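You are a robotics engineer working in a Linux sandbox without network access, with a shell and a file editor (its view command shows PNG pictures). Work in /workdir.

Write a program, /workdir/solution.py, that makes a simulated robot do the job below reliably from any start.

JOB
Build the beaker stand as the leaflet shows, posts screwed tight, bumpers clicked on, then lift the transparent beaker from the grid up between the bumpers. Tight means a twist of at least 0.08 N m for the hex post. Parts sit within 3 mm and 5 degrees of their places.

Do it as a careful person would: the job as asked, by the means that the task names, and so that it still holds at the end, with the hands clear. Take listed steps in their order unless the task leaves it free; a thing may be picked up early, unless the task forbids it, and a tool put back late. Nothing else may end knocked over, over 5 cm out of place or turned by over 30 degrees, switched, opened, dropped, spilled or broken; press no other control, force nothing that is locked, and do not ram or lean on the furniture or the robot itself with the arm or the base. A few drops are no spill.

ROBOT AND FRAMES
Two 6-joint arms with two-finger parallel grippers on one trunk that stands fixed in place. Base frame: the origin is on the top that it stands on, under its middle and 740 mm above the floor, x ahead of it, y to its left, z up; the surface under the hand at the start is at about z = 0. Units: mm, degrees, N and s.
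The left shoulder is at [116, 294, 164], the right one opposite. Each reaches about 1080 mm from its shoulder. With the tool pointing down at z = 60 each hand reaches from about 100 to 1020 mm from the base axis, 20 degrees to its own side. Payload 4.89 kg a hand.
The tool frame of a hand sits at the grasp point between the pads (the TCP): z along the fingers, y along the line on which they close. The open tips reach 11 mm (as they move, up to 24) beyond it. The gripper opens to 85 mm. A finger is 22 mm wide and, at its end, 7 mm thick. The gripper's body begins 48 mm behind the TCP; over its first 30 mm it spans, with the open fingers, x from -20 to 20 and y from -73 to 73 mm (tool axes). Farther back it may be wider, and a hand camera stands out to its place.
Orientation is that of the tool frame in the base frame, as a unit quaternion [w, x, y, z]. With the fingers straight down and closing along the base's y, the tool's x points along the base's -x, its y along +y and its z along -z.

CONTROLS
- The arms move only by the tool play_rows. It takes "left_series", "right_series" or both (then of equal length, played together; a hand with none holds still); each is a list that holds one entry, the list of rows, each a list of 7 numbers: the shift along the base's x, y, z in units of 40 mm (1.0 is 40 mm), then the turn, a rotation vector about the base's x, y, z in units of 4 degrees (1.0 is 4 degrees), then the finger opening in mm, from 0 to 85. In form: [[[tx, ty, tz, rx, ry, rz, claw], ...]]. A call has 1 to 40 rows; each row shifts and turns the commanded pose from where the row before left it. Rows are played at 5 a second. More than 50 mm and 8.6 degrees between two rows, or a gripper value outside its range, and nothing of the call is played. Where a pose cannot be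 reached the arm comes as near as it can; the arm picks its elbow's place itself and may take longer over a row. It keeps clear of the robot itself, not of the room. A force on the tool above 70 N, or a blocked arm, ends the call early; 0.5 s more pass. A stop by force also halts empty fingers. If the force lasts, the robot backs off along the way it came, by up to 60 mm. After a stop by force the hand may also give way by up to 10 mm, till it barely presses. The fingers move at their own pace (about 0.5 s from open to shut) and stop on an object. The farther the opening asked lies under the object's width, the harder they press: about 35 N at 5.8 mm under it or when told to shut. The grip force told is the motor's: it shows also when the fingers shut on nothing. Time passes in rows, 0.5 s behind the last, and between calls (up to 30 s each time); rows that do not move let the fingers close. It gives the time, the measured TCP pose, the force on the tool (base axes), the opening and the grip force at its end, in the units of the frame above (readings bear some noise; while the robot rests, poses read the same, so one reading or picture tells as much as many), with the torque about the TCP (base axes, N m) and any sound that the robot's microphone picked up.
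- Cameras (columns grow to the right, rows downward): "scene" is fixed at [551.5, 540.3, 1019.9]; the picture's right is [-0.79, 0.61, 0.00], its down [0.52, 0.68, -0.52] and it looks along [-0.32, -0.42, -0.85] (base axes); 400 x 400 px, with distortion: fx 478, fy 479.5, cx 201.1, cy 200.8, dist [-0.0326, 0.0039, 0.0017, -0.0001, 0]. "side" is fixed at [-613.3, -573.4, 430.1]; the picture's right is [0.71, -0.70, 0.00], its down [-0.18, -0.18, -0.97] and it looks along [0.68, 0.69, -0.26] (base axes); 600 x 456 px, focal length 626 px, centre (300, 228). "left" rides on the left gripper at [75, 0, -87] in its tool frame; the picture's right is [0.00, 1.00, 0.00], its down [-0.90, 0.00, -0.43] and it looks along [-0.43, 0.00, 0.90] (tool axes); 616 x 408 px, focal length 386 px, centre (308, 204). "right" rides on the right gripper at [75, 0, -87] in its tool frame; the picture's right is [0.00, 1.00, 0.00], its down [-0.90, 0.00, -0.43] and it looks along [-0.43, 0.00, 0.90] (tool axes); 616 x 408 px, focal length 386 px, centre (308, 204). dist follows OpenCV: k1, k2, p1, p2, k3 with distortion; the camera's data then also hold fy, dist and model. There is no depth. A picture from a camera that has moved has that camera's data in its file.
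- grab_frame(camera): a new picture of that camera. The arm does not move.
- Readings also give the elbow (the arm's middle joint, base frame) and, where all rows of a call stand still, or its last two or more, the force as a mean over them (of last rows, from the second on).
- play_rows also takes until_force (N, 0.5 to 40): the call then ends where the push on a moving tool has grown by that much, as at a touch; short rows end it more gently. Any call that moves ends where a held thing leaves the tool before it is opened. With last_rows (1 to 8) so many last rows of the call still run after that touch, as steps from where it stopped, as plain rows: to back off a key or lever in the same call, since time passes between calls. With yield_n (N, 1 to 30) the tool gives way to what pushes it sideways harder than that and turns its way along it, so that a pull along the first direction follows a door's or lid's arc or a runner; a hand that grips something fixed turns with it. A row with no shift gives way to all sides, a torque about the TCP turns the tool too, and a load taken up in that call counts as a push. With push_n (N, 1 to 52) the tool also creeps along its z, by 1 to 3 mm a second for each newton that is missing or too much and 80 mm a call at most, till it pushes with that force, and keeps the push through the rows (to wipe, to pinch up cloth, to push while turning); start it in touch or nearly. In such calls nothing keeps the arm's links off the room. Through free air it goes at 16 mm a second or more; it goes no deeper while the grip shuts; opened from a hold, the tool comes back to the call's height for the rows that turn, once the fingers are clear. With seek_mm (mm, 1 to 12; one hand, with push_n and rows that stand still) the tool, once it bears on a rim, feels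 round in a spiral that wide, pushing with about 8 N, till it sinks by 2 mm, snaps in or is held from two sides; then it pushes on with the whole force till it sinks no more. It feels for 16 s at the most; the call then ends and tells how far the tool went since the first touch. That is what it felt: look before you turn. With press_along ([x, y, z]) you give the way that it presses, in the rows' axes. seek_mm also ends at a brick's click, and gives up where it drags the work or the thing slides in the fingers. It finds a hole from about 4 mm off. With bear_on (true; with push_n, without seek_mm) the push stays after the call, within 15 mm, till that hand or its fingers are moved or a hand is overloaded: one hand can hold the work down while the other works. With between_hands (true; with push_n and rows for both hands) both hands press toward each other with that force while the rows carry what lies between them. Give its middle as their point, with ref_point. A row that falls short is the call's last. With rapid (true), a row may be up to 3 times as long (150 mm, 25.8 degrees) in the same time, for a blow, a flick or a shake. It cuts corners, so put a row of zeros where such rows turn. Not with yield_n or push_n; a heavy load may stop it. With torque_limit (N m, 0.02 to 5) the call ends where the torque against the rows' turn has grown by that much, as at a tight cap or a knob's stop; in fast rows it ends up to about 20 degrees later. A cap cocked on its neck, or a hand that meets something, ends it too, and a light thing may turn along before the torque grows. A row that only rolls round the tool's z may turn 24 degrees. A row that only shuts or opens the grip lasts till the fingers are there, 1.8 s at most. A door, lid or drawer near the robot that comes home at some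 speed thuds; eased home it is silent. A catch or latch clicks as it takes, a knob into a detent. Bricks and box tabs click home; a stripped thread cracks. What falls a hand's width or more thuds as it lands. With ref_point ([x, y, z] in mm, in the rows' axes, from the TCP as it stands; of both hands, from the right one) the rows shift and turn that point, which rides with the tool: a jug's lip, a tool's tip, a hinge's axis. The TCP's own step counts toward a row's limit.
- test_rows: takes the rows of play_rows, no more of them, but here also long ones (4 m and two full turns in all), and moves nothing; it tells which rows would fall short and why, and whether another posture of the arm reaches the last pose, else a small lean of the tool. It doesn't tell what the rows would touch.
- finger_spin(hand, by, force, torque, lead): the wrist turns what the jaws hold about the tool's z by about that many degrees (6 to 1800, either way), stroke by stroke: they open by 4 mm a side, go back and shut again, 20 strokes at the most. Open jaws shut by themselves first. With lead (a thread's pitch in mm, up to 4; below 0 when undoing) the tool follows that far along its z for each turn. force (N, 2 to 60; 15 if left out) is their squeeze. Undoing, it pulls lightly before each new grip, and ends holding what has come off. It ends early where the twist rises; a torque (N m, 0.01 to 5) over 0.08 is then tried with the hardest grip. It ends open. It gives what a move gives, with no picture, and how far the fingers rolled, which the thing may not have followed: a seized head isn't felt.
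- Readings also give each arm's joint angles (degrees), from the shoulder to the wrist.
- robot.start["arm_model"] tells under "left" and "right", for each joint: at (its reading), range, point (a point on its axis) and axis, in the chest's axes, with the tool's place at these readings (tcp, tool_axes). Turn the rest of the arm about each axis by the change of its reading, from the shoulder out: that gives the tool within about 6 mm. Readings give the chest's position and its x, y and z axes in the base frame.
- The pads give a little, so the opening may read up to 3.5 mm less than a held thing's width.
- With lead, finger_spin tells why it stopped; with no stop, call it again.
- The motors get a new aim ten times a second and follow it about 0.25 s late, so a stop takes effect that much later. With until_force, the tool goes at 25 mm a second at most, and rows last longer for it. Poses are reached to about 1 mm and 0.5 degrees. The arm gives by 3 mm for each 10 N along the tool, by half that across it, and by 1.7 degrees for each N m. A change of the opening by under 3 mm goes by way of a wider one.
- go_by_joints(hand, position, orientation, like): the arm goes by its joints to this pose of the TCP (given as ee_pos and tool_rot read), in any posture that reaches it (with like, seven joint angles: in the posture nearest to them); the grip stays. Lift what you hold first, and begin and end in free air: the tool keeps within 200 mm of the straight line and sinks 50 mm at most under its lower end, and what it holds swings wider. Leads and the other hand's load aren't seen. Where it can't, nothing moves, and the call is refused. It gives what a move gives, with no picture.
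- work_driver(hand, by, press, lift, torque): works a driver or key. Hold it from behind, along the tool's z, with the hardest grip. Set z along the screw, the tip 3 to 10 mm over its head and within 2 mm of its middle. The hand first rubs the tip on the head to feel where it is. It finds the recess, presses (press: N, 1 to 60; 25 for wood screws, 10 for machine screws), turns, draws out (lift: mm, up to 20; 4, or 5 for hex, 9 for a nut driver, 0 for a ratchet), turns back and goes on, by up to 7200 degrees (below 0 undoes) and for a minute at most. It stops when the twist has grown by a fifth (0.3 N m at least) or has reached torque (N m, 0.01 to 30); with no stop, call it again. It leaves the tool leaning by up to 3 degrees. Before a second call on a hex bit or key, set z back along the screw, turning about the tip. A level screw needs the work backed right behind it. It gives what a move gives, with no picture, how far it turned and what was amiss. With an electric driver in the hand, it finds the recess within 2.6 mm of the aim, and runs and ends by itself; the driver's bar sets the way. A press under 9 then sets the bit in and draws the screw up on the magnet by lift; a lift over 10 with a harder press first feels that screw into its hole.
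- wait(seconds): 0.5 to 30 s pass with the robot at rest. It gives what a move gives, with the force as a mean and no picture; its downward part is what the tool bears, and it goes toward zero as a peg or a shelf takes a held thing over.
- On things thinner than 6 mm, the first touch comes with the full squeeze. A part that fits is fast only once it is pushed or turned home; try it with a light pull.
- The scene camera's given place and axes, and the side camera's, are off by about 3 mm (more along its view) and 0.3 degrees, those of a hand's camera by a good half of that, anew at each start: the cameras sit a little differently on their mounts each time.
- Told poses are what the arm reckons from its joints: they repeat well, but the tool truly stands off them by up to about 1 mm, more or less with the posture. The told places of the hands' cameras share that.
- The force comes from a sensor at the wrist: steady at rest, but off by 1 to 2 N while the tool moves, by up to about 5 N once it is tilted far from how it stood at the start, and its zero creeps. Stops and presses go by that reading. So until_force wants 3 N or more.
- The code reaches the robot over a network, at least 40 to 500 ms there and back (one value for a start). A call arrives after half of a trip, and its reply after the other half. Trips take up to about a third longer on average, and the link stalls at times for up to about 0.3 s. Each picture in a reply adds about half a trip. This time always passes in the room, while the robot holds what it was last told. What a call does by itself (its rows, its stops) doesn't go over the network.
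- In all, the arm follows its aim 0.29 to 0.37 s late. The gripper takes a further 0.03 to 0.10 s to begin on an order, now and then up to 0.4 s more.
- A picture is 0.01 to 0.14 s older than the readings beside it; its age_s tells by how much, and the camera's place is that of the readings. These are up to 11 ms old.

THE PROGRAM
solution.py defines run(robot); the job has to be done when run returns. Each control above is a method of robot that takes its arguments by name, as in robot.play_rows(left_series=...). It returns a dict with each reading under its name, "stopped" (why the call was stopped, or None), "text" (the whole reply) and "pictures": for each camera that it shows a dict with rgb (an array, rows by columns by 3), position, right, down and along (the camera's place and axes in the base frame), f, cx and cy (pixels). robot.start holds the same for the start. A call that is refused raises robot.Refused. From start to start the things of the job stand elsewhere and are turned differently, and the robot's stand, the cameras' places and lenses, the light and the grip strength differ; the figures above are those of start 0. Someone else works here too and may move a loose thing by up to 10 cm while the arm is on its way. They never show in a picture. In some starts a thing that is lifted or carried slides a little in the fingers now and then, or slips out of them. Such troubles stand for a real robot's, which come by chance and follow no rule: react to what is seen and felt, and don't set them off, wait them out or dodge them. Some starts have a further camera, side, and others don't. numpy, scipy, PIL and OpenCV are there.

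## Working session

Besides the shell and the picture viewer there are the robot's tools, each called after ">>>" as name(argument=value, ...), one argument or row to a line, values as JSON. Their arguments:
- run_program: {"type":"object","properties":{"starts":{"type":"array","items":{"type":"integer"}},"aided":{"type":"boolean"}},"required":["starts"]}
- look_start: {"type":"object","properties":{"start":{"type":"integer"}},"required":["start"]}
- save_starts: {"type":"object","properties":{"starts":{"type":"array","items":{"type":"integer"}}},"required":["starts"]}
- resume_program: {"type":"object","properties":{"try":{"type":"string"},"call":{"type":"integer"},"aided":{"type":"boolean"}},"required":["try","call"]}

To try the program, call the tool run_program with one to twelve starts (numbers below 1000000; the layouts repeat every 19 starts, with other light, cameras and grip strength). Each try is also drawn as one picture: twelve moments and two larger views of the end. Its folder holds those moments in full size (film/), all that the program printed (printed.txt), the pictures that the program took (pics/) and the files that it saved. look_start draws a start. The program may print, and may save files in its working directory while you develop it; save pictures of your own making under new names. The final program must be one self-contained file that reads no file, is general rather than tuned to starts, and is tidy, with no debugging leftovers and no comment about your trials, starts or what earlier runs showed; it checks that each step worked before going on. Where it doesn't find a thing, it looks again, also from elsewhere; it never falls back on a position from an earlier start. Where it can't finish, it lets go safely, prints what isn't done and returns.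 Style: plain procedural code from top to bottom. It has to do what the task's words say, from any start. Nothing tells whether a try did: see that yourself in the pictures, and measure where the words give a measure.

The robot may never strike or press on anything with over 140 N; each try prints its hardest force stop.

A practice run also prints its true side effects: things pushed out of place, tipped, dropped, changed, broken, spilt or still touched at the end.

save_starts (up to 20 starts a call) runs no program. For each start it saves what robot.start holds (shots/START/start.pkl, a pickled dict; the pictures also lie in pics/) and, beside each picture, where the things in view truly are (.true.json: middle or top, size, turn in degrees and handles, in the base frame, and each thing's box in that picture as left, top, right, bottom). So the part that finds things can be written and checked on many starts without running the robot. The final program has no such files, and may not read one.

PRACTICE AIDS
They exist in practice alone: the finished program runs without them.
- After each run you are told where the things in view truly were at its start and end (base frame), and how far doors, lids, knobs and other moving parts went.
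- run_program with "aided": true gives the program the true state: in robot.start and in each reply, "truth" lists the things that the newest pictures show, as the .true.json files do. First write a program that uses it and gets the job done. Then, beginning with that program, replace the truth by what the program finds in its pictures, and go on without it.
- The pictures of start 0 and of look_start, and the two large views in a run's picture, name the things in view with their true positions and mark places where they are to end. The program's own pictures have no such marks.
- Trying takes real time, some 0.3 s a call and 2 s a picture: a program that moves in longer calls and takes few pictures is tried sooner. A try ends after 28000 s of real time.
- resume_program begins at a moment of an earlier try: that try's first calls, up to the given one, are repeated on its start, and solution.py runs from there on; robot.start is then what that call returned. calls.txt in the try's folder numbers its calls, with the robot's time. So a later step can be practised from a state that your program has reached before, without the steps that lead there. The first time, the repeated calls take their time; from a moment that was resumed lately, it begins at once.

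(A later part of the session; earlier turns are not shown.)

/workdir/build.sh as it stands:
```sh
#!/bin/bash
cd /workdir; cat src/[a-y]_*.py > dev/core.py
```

```bash
cd /workdir && ls runs | tail -20
```

```text
025_start25
025_start29
025_start4
025_start9
026_start19
026_start20
026_start21
026_start26
026_start30
026_start32
026_start34
026_start37
027_start22
027_start24
027_start27
027_start28
027_start35
027_start38
027_start40
027_start44
```

```bash
cd /workdir && cat dev/show.sh && for s in 38 40 28 22 44 35 24 27; do echo "== $s"; grep -a -c leant runs/027_start$s/printed.txt; grep -a "Trying\|While" runs/027_start$s/printed.txt | cut -c1-200; done
```

```text
#!/bin/bash
# show.sh RUN [width]: compact log
grep -av '^$' /workdir/runs/$1/printed.txt | grep -av "^  \|Traceback" | sed -e "s/'head pan, tilt: [^']*',\? \?//; s/'stops so far[^']*',\? \?//" | grep -av " \[\]$" | sed -e "s/stopped in row \([0-9]*\) (\(left\|right\) hand): /r\1 /" -e "s/the force on the tool changed by as mu[c]*[h ]*[a-z ]*/touch/" -e 's/ hand would fall short//' | awk '/ test: /{n++; if(n<=2)print; next} {if(n>2)print "   ("n" tests)"; n=0; print}' | cut -c1-${2:-200}
== 38
0
Trying again: the hex post slipped out of the fingers
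Trying again: the fingers did not shut on the plain deck
Trying again: the plain deck slipped out of the fingers
Trying again: the spacer slipped out of the fingers
Trying again: the left hand stopped short: stopped in row 13 (left hand): the arm was blocked (arm near the robot's body); the commanded pose is now the measured one
Trying again: the left hand stopped short: stopped in row 12 (left hand): the arm was blocked (arm near the robot's body); the commanded pose is now the measured one
== 40
0
Trying again: the hex post slipped out of the fingers
Trying again: the spacer slipped out of the fingers
Trying again: a closer look shows no spacer there
Trying again: a closer look shows no spacer there
Trying again: there is no room to take hold of the spacer
Trying again: there is no room to take hold of the spacer
Trying again: a closer look shows no spacer there
Trying again: there is no room to take hold of the spacer
Trying again: there is no room to take hold of the spacer
Trying again: there is no room to take hold of the spacer
== 28
0
Trying again: the plain deck slipped out of the fingers
Trying again: the spacer slipped out of the fingers
Trying again: a closer look shows no spacer there
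Trying again: a closer look shows no spacer there
Trying again: a closer look shows no spacer there
Trying again: the bumper slipped out of the fingers
Trying again: the right hand finds no place to look from
Trying again: the right hand finds no place to look from
Trying again: the right hand finds no place to look from
Trying again: the right hand finds no place to look from
Trying again: the right hand finds no place to look from
Trying again: the right hand finds no place to look from
Trying again: the right hand finds no way aside
Trying again: the right hand stopped short: stopped in row 20 (right hand): the arm was blocked (arm near the robot's body); the commanded pose is now the measured one
== 22
0
Trying again: the hex post slipped out of the fingers
Trying again: the plain deck slipped out of the fingers
Trying again: the spacer slipped out of the fingers
Trying again: a closer look shows no spacer there
== 44
0
Trying again: the hex post slipped out of the fingers
Trying again: the spacer slipped out of the fingers
Trying again: the bumper slipped out of the fingers
== 35
0
Trying again: the hex post slipped out of the fingers
Trying again: the spacer slipped out of the fingers
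Trying again: the pinned deck slipped out of the fingers
== 24
0
Trying again: the hex post slipped out of the fingers
Trying again: the spacer slipped out of the fingers
Trying again: the fingers did not shut on the pinned deck
Trying again: the pinned deck slipped out of the fingers
Trying again: the bumper slipped out of the fingers
== 27
0
Trying again: the spacer slipped out of the fingers
Trying again: the bumper slipped out of the fingers
```

```bash
cd /workdir && ./build.sh && cp dev/core.py tmp/core_027.py && cat src/a_base.py src/b_motion.py src/h_room.py
```

```text
"""Builds the beaker stand of the leaflet and lifts the beaker onto it.

Lengths are in mm and angles in degrees. A frame or pose is a pair (origin, rotation matrix).
A part is a dict with its kind, its frame and the score of the sighting. The frame of a post,
spacer, bumper or beaker sits under the middle of its foot; that of a deck on its top face.
"""
import cv2
import numpy as np
from scipy.optimize import least_squares
from scipy.spatial import cKDTree
from scipy.spatial.transform import Rotation
from scipy.stats import siegelslopes

HANDS = ("left", "right")
OTHER = {"left": "right", "right": "left"}
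SIDE = {"left": 1, "right": -1}
UP = np.array([0.0, 0.0, 1.0])
DOWN = np.diag([-1.0, 1.0, -1.0])
CAMERA_AT = np.array([75.0, 0.0, -87.0])
CAMERA_LEAN = 25.5
OPEN = 85.0
SLIDE = 35.0        # the room left under a carried part, in case it slides in the fingers

PITCH = 12.7
PLATE_TOP = 12.7
PLATE_NODES = np.array([(i, j) for i in range(-6, 7) for j in range(-15, 7)])
DECK_NODES = np.array([(i, j) for i in range(-5, 6) for j in range(-5, 6)
                       if (abs(i), abs(j)) != (4, 4)])
CORNERS = 4 * PITCH * np.array([(1, -1), (1, 1), (-1, -1), (-1, 1)])
PINS = 41.9 * np.array([(1, 0), (0, 1), (0, -1), (-1, 0)])
MIDDLE = np.zeros((1, 2))

# The leaflet's steps in their order: where the parts go on the stand and how high above the base
# plate, the turns they may have there, and the height of the stud, pin or rim they pass on the way.
STEPS = {
    "hex post": dict(places=CORNERS, height=0.0, turns=range(30, 390, 60), peg=12.0),
    "plain deck": dict(places=MIDDLE, height=63.0, turns=(0, 180), peg=16.0),
    "spacer": dict(places=CORNERS, height=63.0, turns=range(0, 360, 15), peg=13.0),
    "pinned deck": dict(places=MIDDLE, height=126.0, turns=(0, 180), peg=9.0),
    "bumper": dict(places=PINS, height=127.8, turns=range(0, 360, 15), peg=11.5),
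    "beaker": dict(places=MIDDLE, height=126.0, turns=(45,), peg=23.0),
}
SMALL = ("hex post", "spacer", "bumper")
DECKS = ("plain deck", "pinned deck")

readings = {}                                       # the robot's latest readings
mount = {hand: np.zeros(6) for hand in HANDS}       # each hand camera's mounting error
stand = {}                                          # the stand's frame, as each hand reckons it
nudge = {hand: np.zeros(3) for hand in HANDS}       # where each hand feels the stand, less that
table = dict(surveys=0)                             # its bare spots and the fixed things on it
loose, fitted = [], []                              # the parts lying about and those built in
doubts = []                                         # the sightings that have led to nothing
tried = []                                          # the tool's poses at the holds tried so far
mishaps = []                                        # where a hand has lost or met something
jaws = {hand: OPEN for hand in HANDS}               # the opening last asked of each hand
held = {}                                           # the part in each hand, in the tool's frame


class Trouble(Exception):
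    """A step that did not work out."""


# ---------------------------------------------------------------- geometry

def unit(v):
    v = np.asarray(v, float)
    return v / np.maximum(np.linalg.norm(v, axis=-1, keepdims=True), 1e-9)


def turn(vector):
    return Rotation.from_rotvec(np.array(vector, float), degrees=True).as_matrix()


def turn_vector(matrix):
    return Rotation.from_matrix(matrix).as_rotvec(degrees=True)


def yawed(angle):
    return turn([0, 0, angle])


def heading(v):
    return np.degrees(np.arctan2(v[1], v[0]))


def wrapped(angle, period=360):
    return (angle + period / 2) % period - period / 2


def tilt(axis):
    return np.degrees(np.arccos(np.clip(axis[2], -1, 1)))


def aligning(first, second):
    """The least rotation that takes the first direction to the second."""
    return Rotation.align_vectors([second], [first])[0].as_matrix()


def swing(axis):
    """The rotation vector that takes the vertical to this axis."""
    return unit(np.cross(UP, axis)) * tilt(axis)


def lean_and_yaw(rot):
    lean = swing(-rot[:, 2])
    return lean, heading((turn(-lean) @ rot @ DOWN)[:, 0])


def at_height(point, z):
    return np.array([point[0], point[1], z], float)


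def apart(first, second):
    """The level distance between two points."""
    return np.hypot(first[0] - second[0], first[1] - second[1])


def lifted(xy, z=0.0):
    xy = np.asarray(xy, float)
    return np.concatenate([xy, np.full(xy.shape[:-1] + (1,), z)], axis=-1)


def mesh(*ranges):
    return np.stack(np.meshgrid(*ranges, indexing="ij"), axis=-1)


def grid(*ranges):
    return mesh(*ranges).reshape(-1, len(ranges))


def placed(frame, points):
    """Points given in a frame, in the base frame."""
    return frame[0] + np.asarray(points, float) @ frame[1].T


def within(frame, points):
    return (np.asarray(points, float) - frame[0]) @ frame[1]


def joined(outer, inner):
    """A frame that is given in the outer frame, in the base frame."""
    return placed(outer, inner[0]), outer[1] @ inner[1]


def inverse(frame):
    return -frame[0] @ frame[1], frame[1].T


def raised(pose, by):
    return pose[0] + by * UP, pose[1]


def backed(pose, by):
    return pose[0] - by * pose[1][:, 2], pose[1]


# ------------------------------------------------------------------ motion

def noted(reply):
    readings.update(reply)
    return reply


def tool(hand):
    w, x, y, z = readings[hand + "_tool_rot"]
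    return np.array(readings[hand + "_ee_pos"], float), Rotation.from_quat([x, y, z, w]).as_matrix()


def arm_normal(hand, position, rot):
    """The level direction to the left of the plane in which the arm bends at this pose."""
    wrist = position - 242 * rot[:, 2] - readings["arm_model"][hand]["point"][0]
    offset = np.degrees(np.arcsin(min(1, 127 / np.hypot(wrist[0], wrist[1]))))
    return yawed(heading(wrist) + SIDE[hand] * offset)[:, 1]


def wrist_roll(hand, position, rot):
    """About what the last joint reads at this pose."""
    across = arm_normal(hand, position, rot) @ rot
    return SIDE[hand] * np.degrees(np.arctan2(-across[0], across[1]))


def poses_between(hand, start, end, step, degrees):
    """Poses along a straight line, turning the way that the wrist's range allows."""
    (lean0, yaw0), (lean1, yaw1) = lean_and_yaw(start[1]), lean_and_yaw(end[1])
    shift = end[0] - start[0]
    roll = SIDE[hand] * (wrist_roll(hand, *end) - wrist_roll(hand, *start))
    spin = roll + wrapped(yaw1 - yaw0 - roll)
    angle = np.hypot(spin, np.linalg.norm(lean1 - lean0))
    count = max(1, int(np.ceil(max(np.linalg.norm(shift) / step, angle / degrees))))
    return [(start[0] + shift * s, turn(lean0 + (lean1 - lean0) * s) @ yawed(yaw0 + spin * s) @ DOWN)
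            for s in np.linspace(0, 1, count + 1)]


def still(hand, count):
    return [[0.0] * 6 + [float(jaws[hand])]] * count


def rows_through(hand, poses, step, degrees):
    """The rows that take the tool through these poses, with a halt at each."""
    rows = []
    for start, end in zip([tool(hand)] + poses, poses):
        way = poses_between(hand, start, end, step, degrees)
        rows += [[*((b[0] - a[0]) / 40).tolist(), *(turn_vector(b[1] @ a[1].T) / 4).tolist(), float(jaws[hand])]
                 for a, b in zip(way, way[1:])] + still(hand, 1)
    return rows


def play(robot, hand, rows, **options):
    """Plays the rows and makes sure that the hand has not lost what it holds."""
    for first in range(0, len(rows), 40):
        reply = noted(robot.play_rows(**{hand + "_series": [rows[first:first + 40]]}, **options))
        if hand in held and reply[hand + "_opening"] < 0.6 * held[hand]["width"]:
            mishaps.append(tool(hand)[0])
            raise Trouble(f"the {held.pop(hand)['kind']} slipped out of the fingers")
        if reply["stopped"]:
            break
    return reply


def set_jaws(robot, hand, opening):
    """Opens or shuts the fingers and returns the opening that they come to."""
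    jaws[hand] = opening
    return play(robot, hand, still(hand, 3))[hand + "_opening"]


def move(robot, hand, poses, step=40.0, degrees=8.0, **options):
    """Takes the tool through the poses, and makes up for what the arm had given under a push."""
    reply = play(robot, hand, rows_through(hand, poses, step, degrees), **options)
    if not reply["stopped"] and 2 < np.linalg.norm(tool(hand)[0] - poses[-1][0]) < 10:
        reply = play(robot, hand, rows_through(hand, poses[-1:], 3, degrees), until_force=8)
    if np.linalg.norm(tool(hand)[0] - poses[-1][0]) > 4:
        mishaps.append(tool(hand)[0])
        raise Trouble(f"the {hand} hand stopped short: {reply['stopped'] or 'it is held back'}")


def in_reach(robot, hand, poses):
    reply = robot.test_rows(**{hand + "_series": [rows_through(hand, poses, 200, 40)]})
    return "every row is in reach" in reply["text"]


def camera_pose(target, distance, yaw, lean=0.0):
    """The tool pose whose camera looks at the target, leaning forward by that much."""
    rot = yawed(yaw) @ turn([0, CAMERA_LEAN - lean, 0]) @ DOWN
    along = rot @ turn([0, -CAMERA_LEAN, 0]) @ UP
    return np.asarray(target, float) - distance * along - rot @ CAMERA_AT, rot


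# ------------------------------------------------------- room for the hands

def drum(radius, low, high, step=5.0):
    """Points on the side and the top of an upright cylinder."""
    def ring(r):
        angles = np.linspace(0, 2 * np.pi, int(2 * np.pi * r / step) + 1, endpoint=False)
        return r * np.column_stack([np.cos(angles), np.sin(angles)])

    side = [lifted(ring(radius), z) for z in np.linspace(low, high, int((high - low) / step) + 2)]
    return np.vstack(side + [lifted(ring(r), high) for r in np.arange(0, radius - 1, step)])


def block(*spans, step=6.0):
    return grid(*(np.linspace(low, high, int(np.ceil((high - low) / step)) + 1) for low, high in spans))


# Level faces are drawn this much too low, since finger tips may come closer to them.
FLOOR_GRACE = 3.0
DECK_BULK = np.vstack([block((-70, 70), (-70, 70), (-FLOOR_GRACE, -FLOOR_GRACE))]
                      + [block((x, x), (-TAB_HALF, TAB_HALF), (0, TAB_HIGH)) for x in (-68.5, 68.5)])
BULK = {
    "hex post": np.vstack([drum(10.5, 0, 60), drum(4, 60, 76)]),
    "spacer": np.vstack([drum(9, 0, 60), drum(4, 60, 69)]),
    "bumper": drum(8.2, 0, 21),
    "plain deck": DECK_BULK,
    "pinned deck": np.vstack([DECK_BULK] + [drum(3, 0, 13) + pin for pin in lifted(PINS)]),
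    "beaker": np.vstack([drum(40, 0, 82), drum(10, 0, 48) + HANDLE_FOOT]),
}
RISER = np.array([0.0, -162.5, 0.0])
PLATE_BULK = np.vstack([block((-83, 83), (-197, 83), (-FLOOR_GRACE, -FLOOR_GRACE)),
                        block((-33, 33), (-33, 33), (0, 18)) + RISER]
                       + [drum(3, 0, 12) + corner for corner in lifted(CORNERS)])
ARM_BASE, SHOULDER_HEIGHT = np.array([60.0, 420.0]), 164.0
ROBOT_BULK = np.vstack([drum(52, 0, 100, 8), drum(28, 100, 500, 12)]
                       + [drum(82, 0, 240, 12) + lifted(ARM_BASE * (1, side)) for side in (-1, 1)])


def bulk(part):
    return placed(part["frame"], BULK[part["kind"]])


def obstacles(but=None):
    """Points on all that is known to stand on the table, and where the beaker is due until it is seen."""
    plate = [placed(frame, PLATE_BULK) for frame in stand.values()][:1]
    if plate and "fixed" not in table:
        plate.append(placed(stand["left"], drum(76, 0, 100) + RISER))
    parts = fitted + [part for kind in STEPS for part in likely(kind)]
    return np.vstack([ROBOT_BULK, table.get("fixed", ROBOT_BULK[:1])] + plate
                     + [bulk(part) for part in parts if part is not but])


def without_peg(points, foot):
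    """The points, less those of the stud or pin that a part with its foot here fits onto."""
    return points[np.linalg.norm(points[:, :2] - foot[:2], axis=1) > 7]


def outside(*excesses):
    """The distance to a box or cylinder, from how far a point exceeds each of its bounds."""
    return np.sqrt(sum(np.maximum(each, 0) ** 2 for each in excesses)) + np.minimum(np.max(excesses, axis=0), 0)


def hand_gap(hand, pose, opening, points):
    """How near the fingers, the gripper with its housing and camera, the wrist and the shoulder come
    to the points; 0 if they touch the table, or if the arm cannot fold or stretch that far."""
    depths, halves, _, outers = np.array(finger_sections(opening)[::-1]).T
    wrist = pose[0] - 242 * pose[1][:, 2]
    across = SIDE[hand] * arm_normal(hand, *pose)
    bend = wrist - 100 * SIDE[hand] * unit(np.cross(pose[1][:, 2], across))
    shoulder, forearm = lifted(ARM_BASE * (1, SIDE[hand]), SHOULDER_HEIGHT), bend + 127 * across
    balls = [(placed(pose, (84, 0, -97)), 26), (placed(pose, (52, 0, -114)), 20),
             (wrist, 58), (bend, 58), (forearm, 62), (shoulder - 180 * across, 64)]
    lowest = min(placed(pose, grid((-11, 11), (-outers[-1], outers[-1]), depths[-1:]))[:, 2].min(),
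                 *(middle[2] - radius - 10 for middle, radius in balls))
    ahead = (forearm - shoulder) @ np.cross(SIDE[hand] * across, UP)
    if lowest < 0 or ahead < 35 or not 153 < np.linalg.norm(forearm - shoulder) < 808:
        return 0.0
    points = points[points[:, 2] > lowest - 30]
    x, y, z = within(pose, points[np.linalg.norm(points - pose[0], axis=1) < 190]).T
    fingers = outside(np.abs(x) - np.interp(z, depths, halves), np.abs(y) - np.interp(z, depths, outers),
                      np.maximum(z - depths[-1], depths[0] - z))
    palm = outside(np.abs(x) - 20, np.abs(y) - 44, np.abs(z + 90) - 12)
    housing = outside(np.abs(x + 41) - 14, np.abs(y) - 19, np.abs(z + 100) - 19)
    gaps = [fingers, palm, housing, outside(np.hypot(x, y) - 41, z + 99)]
    points = points[np.hypot(*(np.abs(points[:, :2]) - ARM_BASE).T) > 85]     # the arms mind their bases
    gaps += [np.linalg.norm(points[points[:, 2] > middle[2] - radius - 30] - middle, axis=1) - radius
             for middle, radius in balls]
    return np.concatenate(gaps).min(initial=30)


def shoulder_gap(hand, pose, load):
    """How near these points of a load come to the shoulder end of the hand's own upper arm."""
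    housing = lifted(ARM_BASE * (1, SIDE[hand]), SHOULDER_HEIGHT) - 140 * SIDE[hand] * arm_normal(hand, *pose)
    return np.linalg.norm(load - housing, axis=1).min() - 82


def way_gap(hand, poses, opening, points, tree):
    """How near the hand and its load come to the points, to the arm and to the height of loose parts."""
    gap = 30.0
    for start, end in zip(poses, poses[1:]):
        for pose in poses_between(hand, start, end, 25, 12):
            gap = min(gap, hand_gap(hand, pose, opening, points))
            lowest = placed(pose, 25 * UP)[2]
            if hand in held:
                load = placed(joined(pose, held[hand]["frame"]), BULK[held[hand]["kind"]][::3])
                gap = min(gap, tree.query(np.vstack([load, load - 22 * UP]), distance_upper_bound=30)[0].min())
                gap, lowest = min(gap, shoulder_gap(hand, pose, load)), min(lowest, load[:, 2].min())
            if apart(start[0], end[0]) > 20:
                gap = min(gap, lowest - 80)
    return gap


def route(robot, hand, end, opening):
    """The lowest way up, across and down to the pose that is in reach and keeps clear of
    everything, else the roomiest; None if there is none."""
    start, points = tool(hand), obstacles()
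    tree, top, narrow = cKDTree(points), max(start[0][2], end[0][2]), []
    for z in [*np.arange(top, max(top + 1, 430), 25), *np.arange(start[0][2], top, 25)[::-1]]:
        first, last = (at_height(start[0], z), start[1]), (at_height(end[0], z), end[1])
        middle = np.array([400.0, SIDE[hand] * 80, z])
        for via in ([], [(last[0], first[1])], [(first[0], last[1])], [(middle, first[1]), (middle, last[1])]):
            way = [first, *via, last]
            if all(abs(wrist_roll(hand, *pose)) < 170 for pose in via):
                gap = way_gap(hand, way, max(opening, readings[hand + "_opening"]), points, tree)
                if gap >= 18 and in_reach(robot, hand, way + [end]):
                    return way + [end]
                if 5 < gap < 18:
                    narrow.append((gap - z / 100, way + [end]))
    narrow.sort(key=lambda option: -option[0])
    return next((way for _, way in narrow[:8] if in_reach(robot, hand, way)), None)


def travel(robot, hand, end, opening=0.0):
    """Takes the hand to the pose and tells whether there was a way. With a load it feels its way down."""
    way = route(robot, hand, end, opening)
    if way is None:
        return False
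    jaws[hand] = opening
    if hand in held:
        move(robot, hand, way[:-1], *((40, 8) if held[hand]["kind"] in SMALL else (15, 4)))
        move(robot, hand, [end], step=5, until_force=8)
    else:
        move(robot, hand, way)
    return True


def park(robot, hand):
    pose = np.array([480.0, SIDE[hand] * 500, 380.0]), DOWN
    if np.linalg.norm(tool(hand)[0] - pose[0]) > 10 and not travel(robot, hand, pose, jaws[hand]):
        raise Trouble(f"the {hand} hand finds no way aside")


def roomy_holds(hand, holds, points, enough=12):
    """Those of the holds that the hand can come down to and rise from, the roomiest and cheapest first.
    A hold is a dict with the tool's pose, the width between the pads, their opening and a cost."""
    rated = []
    points = points[np.linalg.norm(points - holds[0]["pose"][0], axis=1) < 560]
    for hold in sorted(holds, key=lambda hold: hold["cost"]):
        if sum(worth > 14 - hold["cost"] for worth, _ in rated) >= enough:
            break
        roll = abs(wrist_roll(hand, *hold["pose"]))
        gap = 14.0 if roll < 165 else 0.0
        for by, opening in ((0, hold["width"]), *((by, hold["opening"]) for by in (0, 25, 50, 80))):
            if gap > 3:
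                gap = min(gap, hand_gap(hand, raised(hold["pose"], by), opening, points))
        if gap > 3:
            rated.append((gap - hold["cost"] - roll / 100, hold))
    return [hold for _, hold in sorted(rated, key=lambda each: -each[0])]


def best_hold(robot, hand, holds, points):
    """The best of the roomy holds that is in reach; None if there is none."""
    failed = [np.full(6, np.inf)]
    for enough in (12, len(holds)):
        for hold in roomy_holds(hand, holds, points, enough):
            pose = hold["pose"]
            posture = np.concatenate([backed(pose, 242)[0], 25 * pose[1][:, 0]])
            if len(failed) < 40 and np.linalg.norm(failed - posture, axis=1).min() > 20:
                above = max(90, tool(hand)[0][2] - pose[0][2])
                if any(in_reach(robot, hand, [raised(pose, by), pose]) for by in (above, 90)):
                    return hold
                failed.append(posture)
    return None
```

```bash
cd /workdir && cat src/i_look.py
```

```text
# ------------------------------------------------------------ taking stock

# The score that a sighting must have to be noted at all.
LEAST = {"hex post": 0.2, "spacer": 0.22, "bumper": 0.27, "plain deck": 0.24, "pinned deck": 0.24, "beaker": 0.17}
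MOST_SURVEYS = 12


def missing(kind):
    return len(STEPS[kind]["places"]) - sum(part["kind"] == kind for part in fitted)


def forget(parts, part):
    parts[:] = [other for other in parts if other is not part]


def centre_of(part):
    return middle_of(part) if part["kind"] in SMALL else placed(part["frame"], 60 * UP * (part["kind"] == "beaker"))


def times_doubted(part):
    return sum(other["kind"] == part["kind"] and apart(centre_of(other), centre_of(part)) < 20 for other in doubts)


def likely(kind):
    """The best sightings of loose parts of this kind: as many as are missing, and all very good ones."""
    parts = sorted((part for part in loose if part["kind"] == kind),
                   key=lambda part: 0.05 * min(times_doubted(part), 2) - part["score"])
    return [part for k, part in enumerate(parts)
            if k < missing(kind) or (missing(kind) and part["score"] > LEAST[kind] + 0.13)]


def view_from(robot, hand, pose):
    """The picture from this pose, as a list of one; empty if the hand cannot get there."""
    reached = in_reach(robot, hand, [pose]) and travel(robot, hand, pose, OPEN)
    return [look(robot, hand)] if reached else []


def find_stand(robot):
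    """Finds the base plate and sets each hand's camera and reckoning by it."""
    for x, y in ((380, -40), (320, 40), (320, -140), (400, 60), (400, -140), (380, 180), (380, -260)):
        views = view_from(robot, "left", camera_pose([x, y, 0], 420, 0))
        frame = plate_in(views[0], (x - 50, y)) if views else None
        if frame is not None:
            break
    else:
        raise Trouble("the base plate is nowhere to be seen")
    for hand in HANDS:
        park(robot, OTHER[hand])
        views = []
        for yaw, lean in ((0, 0), (80, 0), (-80, 0), (-80, 25), (0, 25), (80, 25)):
            views += view_from(robot, hand, camera_pose(placed(frame, [0, -10, 0]), 265, yaw, lean))
        calibrate(hand, views, frame)
        frame = stand[hand]


def map_table(views):
    """Notes where the table is bare, where parts may lie, the wall behind, and a bank where something
    large stands beyond the stand: leaning back if it is pale like the leaflet, else upright like a bin."""
    cells = lifted(mesh(np.arange(-140, 800, 8.0), np.arange(-760, 760, 8.0)))
    green, pale = (np.array([sample(view["colours"][name], project(view, cells)) for view in views])
                   for name in ("table", "steel"))
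    seen = (green[..., 1] > 0.9).sum(axis=0)
    bare = green[..., 0].sum(axis=0) > 0.6 * np.maximum(seen, 1)
    wide = cv2.morphologyEx(bare.astype(np.uint8), cv2.MORPH_OPEN, np.ones((5, 5), np.uint8)) > 0
    low, high = cells[wide].min(axis=0), cells[wide].max(axis=0)
    inside = (cells[..., 0] <= high[0]) & (cells[..., 1] >= low[1]) & (cells[..., 1] <= high[1])
    covered = inside & (seen > 0) & (green[..., 0].max(axis=0) < 0.5) & (cells[..., 0] > stand["left"][0][0] + 115)
    for deck in loose:
        covered &= np.abs(within(deck["frame"], cells)[..., :2]).max(axis=-1) > 85
    covered = cv2.morphologyEx(covered.astype(np.uint8), cv2.MORPH_OPEN, np.ones((5, 5), np.uint8))
    count, labels = cv2.connectedComponents(covered)
    points = [block((high[0] + 30, high[0] + 30), (-700, 700), (0, 600), step=20)]
    for label in range(1, count):
        own = labels == label
        columns = np.flatnonzero(own.any(axis=0))
        if pale[..., 0].sum(axis=0)[own].sum() > 0.5 * seen[own].sum() and len(columns) > 20:
            front = cells[own.argmax(axis=0)[columns], columns]     # straight, but for what lies against it
            slope, offset = siegelslopes(front[:, 0], front[:, 1])
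            depth = cells[..., 0] - slope * cells[..., 1] - offset + 5
            covered[own & (depth < 0)] = 0
            points.append((cells + np.minimum(1.6 * depth, 270)[..., None] * UP)[own & (depth >= 0)])
        else:
            points += [cells[own & (np.cumsum(own, axis=0) < 15)] + z * UP for z in range(10, 140, 20)]
    inside &= (np.linalg.norm(np.abs(cells[..., :2]) - ARM_BASE, axis=-1) > 150) & (np.linalg.norm(cells, axis=-1) > 60)
    table.update(bare=cells[bare & inside], taken=cells[~(bare & inside)], fixed=np.vstack(points),
                 open=cKDTree(cells[inside & (np.cumsum(covered, axis=0) == 0)][:, :2]))


def on_table(points):
    return table["open"].query(points[..., :2])[0] < 8 if "open" in table else points[..., 0] > 0


def sightings(views, middle, reach, kind):
    """What in the views looks like a part of this kind within reach of the middle."""
    if kind in DECKS:
        heights = [18.0] + [PLATE_TOP + 63 * k for k in (1, 2) if apart(middle, stand["left"][0]) < reach + 70]
        return find_decks(views, middle, reach + 100, heights)
    spots = grid(*(np.arange(at - reach, at + reach, 2.5) for at in middle[:2]))
    spots = spots[(np.linalg.norm(spots - middle[:2], axis=1) < reach + 15) & on_table(spots)]
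    spots = spots[np.any([shown(view, lifted(spots, 20)) for view in views], axis=0)]
    if not len(spots):
        return []
    decks = [part["frame"][0] for part in loose + fitted if part["kind"] in DECKS]
    floors = [0.0, 6.0, PLATE_TOP] + [deck[2] for deck in decks if apart(deck, middle) < reach + 70]
    if kind == "beaker":
        return find_beaker(views, spots, floors + [31.0])
    studs = [goal_at("left", kind, place)[0] for place in free_places(kind)]
    return find_parts(views, kind, spots, floors, [stud for stud in studs if apart(stud, middle) < reach],
                      10 if reach > 300 else 5)


def take_stock(views, middle, reach, kinds=tuple(STEPS)):
    """Replaces what is known of the loose parts within reach of the middle by what the views show."""
    def is_outdated(part):
        rivals = [other for other in found if other["kind"] == part["kind"]]
        if part["kind"] == "beaker":        # glass shows badly from some sides
            return any(other["score"] > min(part["score"], LEAST["beaker"] + 0.07) for other in rivals)
        if part["kind"] in DECKS and any(apart(centre_of(other), centre_of(part)) < 60 for other in rivals):
            return True
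        return (part["kind"] in kinds and apart(centre_of(part), middle) < reach
                and sum(shown(view, centre_of(part)) for view in views) >= 2)

    def is_built_in(part):
        built = [ROBOT_BULK] + [bulk(other) for other in fitted if other["kind"] in SMALL]
        if part["kind"] in DECKS:
            return any(other["kind"] in DECKS and np.linalg.norm(other["frame"][0] - part["frame"][0]) < 8
                       for other in fitted)
        return part["kind"] in SMALL and np.median(cKDTree(np.vstack(built)).query(axis_points(part))[0]) < 11.5

    wanted = [kind for kind in kinds if missing(kind)]
    if all(kind in wanted for kind in DECKS):
        wanted.remove(DECKS[0])
    found = [part for kind in wanted for part in sightings(views, middle, reach, kind)
             if part["score"] > LEAST[part["kind"]] and missing(part["kind"]) and not is_built_in(part)
             and apart(centre_of(part), middle) < reach and on_table(centre_of(part))]
    parts = found + [part for part in loose if missing(part["kind"]) and not is_outdated(part)]
    loose[:] = [part for part in parts if part["kind"] not in SMALL] + distinct(
        [part for part in parts if part["kind"] in SMALL])


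def survey(robot):
    """Looks over the whole table; each further time from other places and at another angle."""
    yaw, lean, shift = ((0, 0, 0), (30, 10, 30), (-30, 10, -30))[table["surveys"] % 3]
    table["surveys"] += 1
    views, middle = [], stand["left"][0]
    for hand, lanes in (("right", (-170, -340)), ("left", (360, 170, -20))):
        park(robot, OTHER[hand])
        for k, y in enumerate(lanes):
            for x in np.linspace(170, middle[0] + 125, 3)[::(-1) ** k]:
                views += view_from(robot, hand, camera_pose([x + shift, middle[1] + y + shift, 0], 400, yaw, lean))
    take_stock(views, middle, 620, DECKS)
    if "fixed" not in table:
        map_table(views)
    take_stock(views, middle, 620, SMALL + ("beaker",))


def views_around(robot, hand, target, distance, count=3):
    """Pictures of the target from sides as different as the room around it allows."""
    park(robot, OTHER[hand])
    points, options = obstacles(), []
    screens = cKDTree(np.vstack([ROBOT_BULK] + [bulk(part) for part in fitted]))
    for yaw in range(0, 360, 15):
        for further in range(0, 160, 40):
            pose = camera_pose(target, distance + further, yaw, CAMERA_LEAN)
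            if abs(wrist_roll(hand, *pose)) < 165 and hand_gap(hand, pose, OPEN, points) > 20:
                sight = np.linspace(target, placed(pose, CAMERA_AT), 60)[8:]
                worth = (1 - further / 300) * (1.0 if screens.query(sight)[0].min() > 9 else 0.1)
                options.append((worth, yaw, pose))
                break
    chosen = []
    while options and len(chosen) < count:
        worth = [each * min([110 - abs(wrapped(yaw)) / 20] + [abs(wrapped(yaw - other)) for other, _ in chosen])
                 for each, yaw, _ in options]
        _, yaw, pose = options.pop(int(np.argmax(worth)))
        if in_reach(robot, hand, [pose]):
            chosen.append((yaw, pose))
    poses = sorted((pose for _, pose in chosen), key=lambda pose: wrist_roll(hand, *pose))
    views = [look(robot, hand) for pose in poses[::-1 if wrist_roll(hand, *tool(hand)) > 0 else 1]
             if travel(robot, hand, pose, OPEN)]
    if len(views) < 2:
        raise Trouble(f"the {hand} hand finds no place to look from")
    return views


def matcher(views, kind, close=False):
    """The function that scores poses of such a part in the views; from close by, a beaker by its handle."""
    if kind in SMALL:
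        return lambda origins, rots, layer: outline_match(views, kind, origins, rots, layer)
    match = deck_match if kind in DECKS else handle_match if close else beaker_match
    return lambda origins, rots, layer: match(views, origins, rots, layer)


def resighted(match, part, spread, pivot=(0, 0, 0)):
    """The part where it scores best, after changes like the rows of the spread."""
    frame, _ = best_pose(lambda o, r: match(o, r, "soft"), part["frame"], spread, pivot, 6, 100)
    frame, score = best_pose(lambda o, r: match(o, r, "sharp"), frame, spread / 3, pivot, 8, 100)
    return dict(part, frame=frame, score=score)
```

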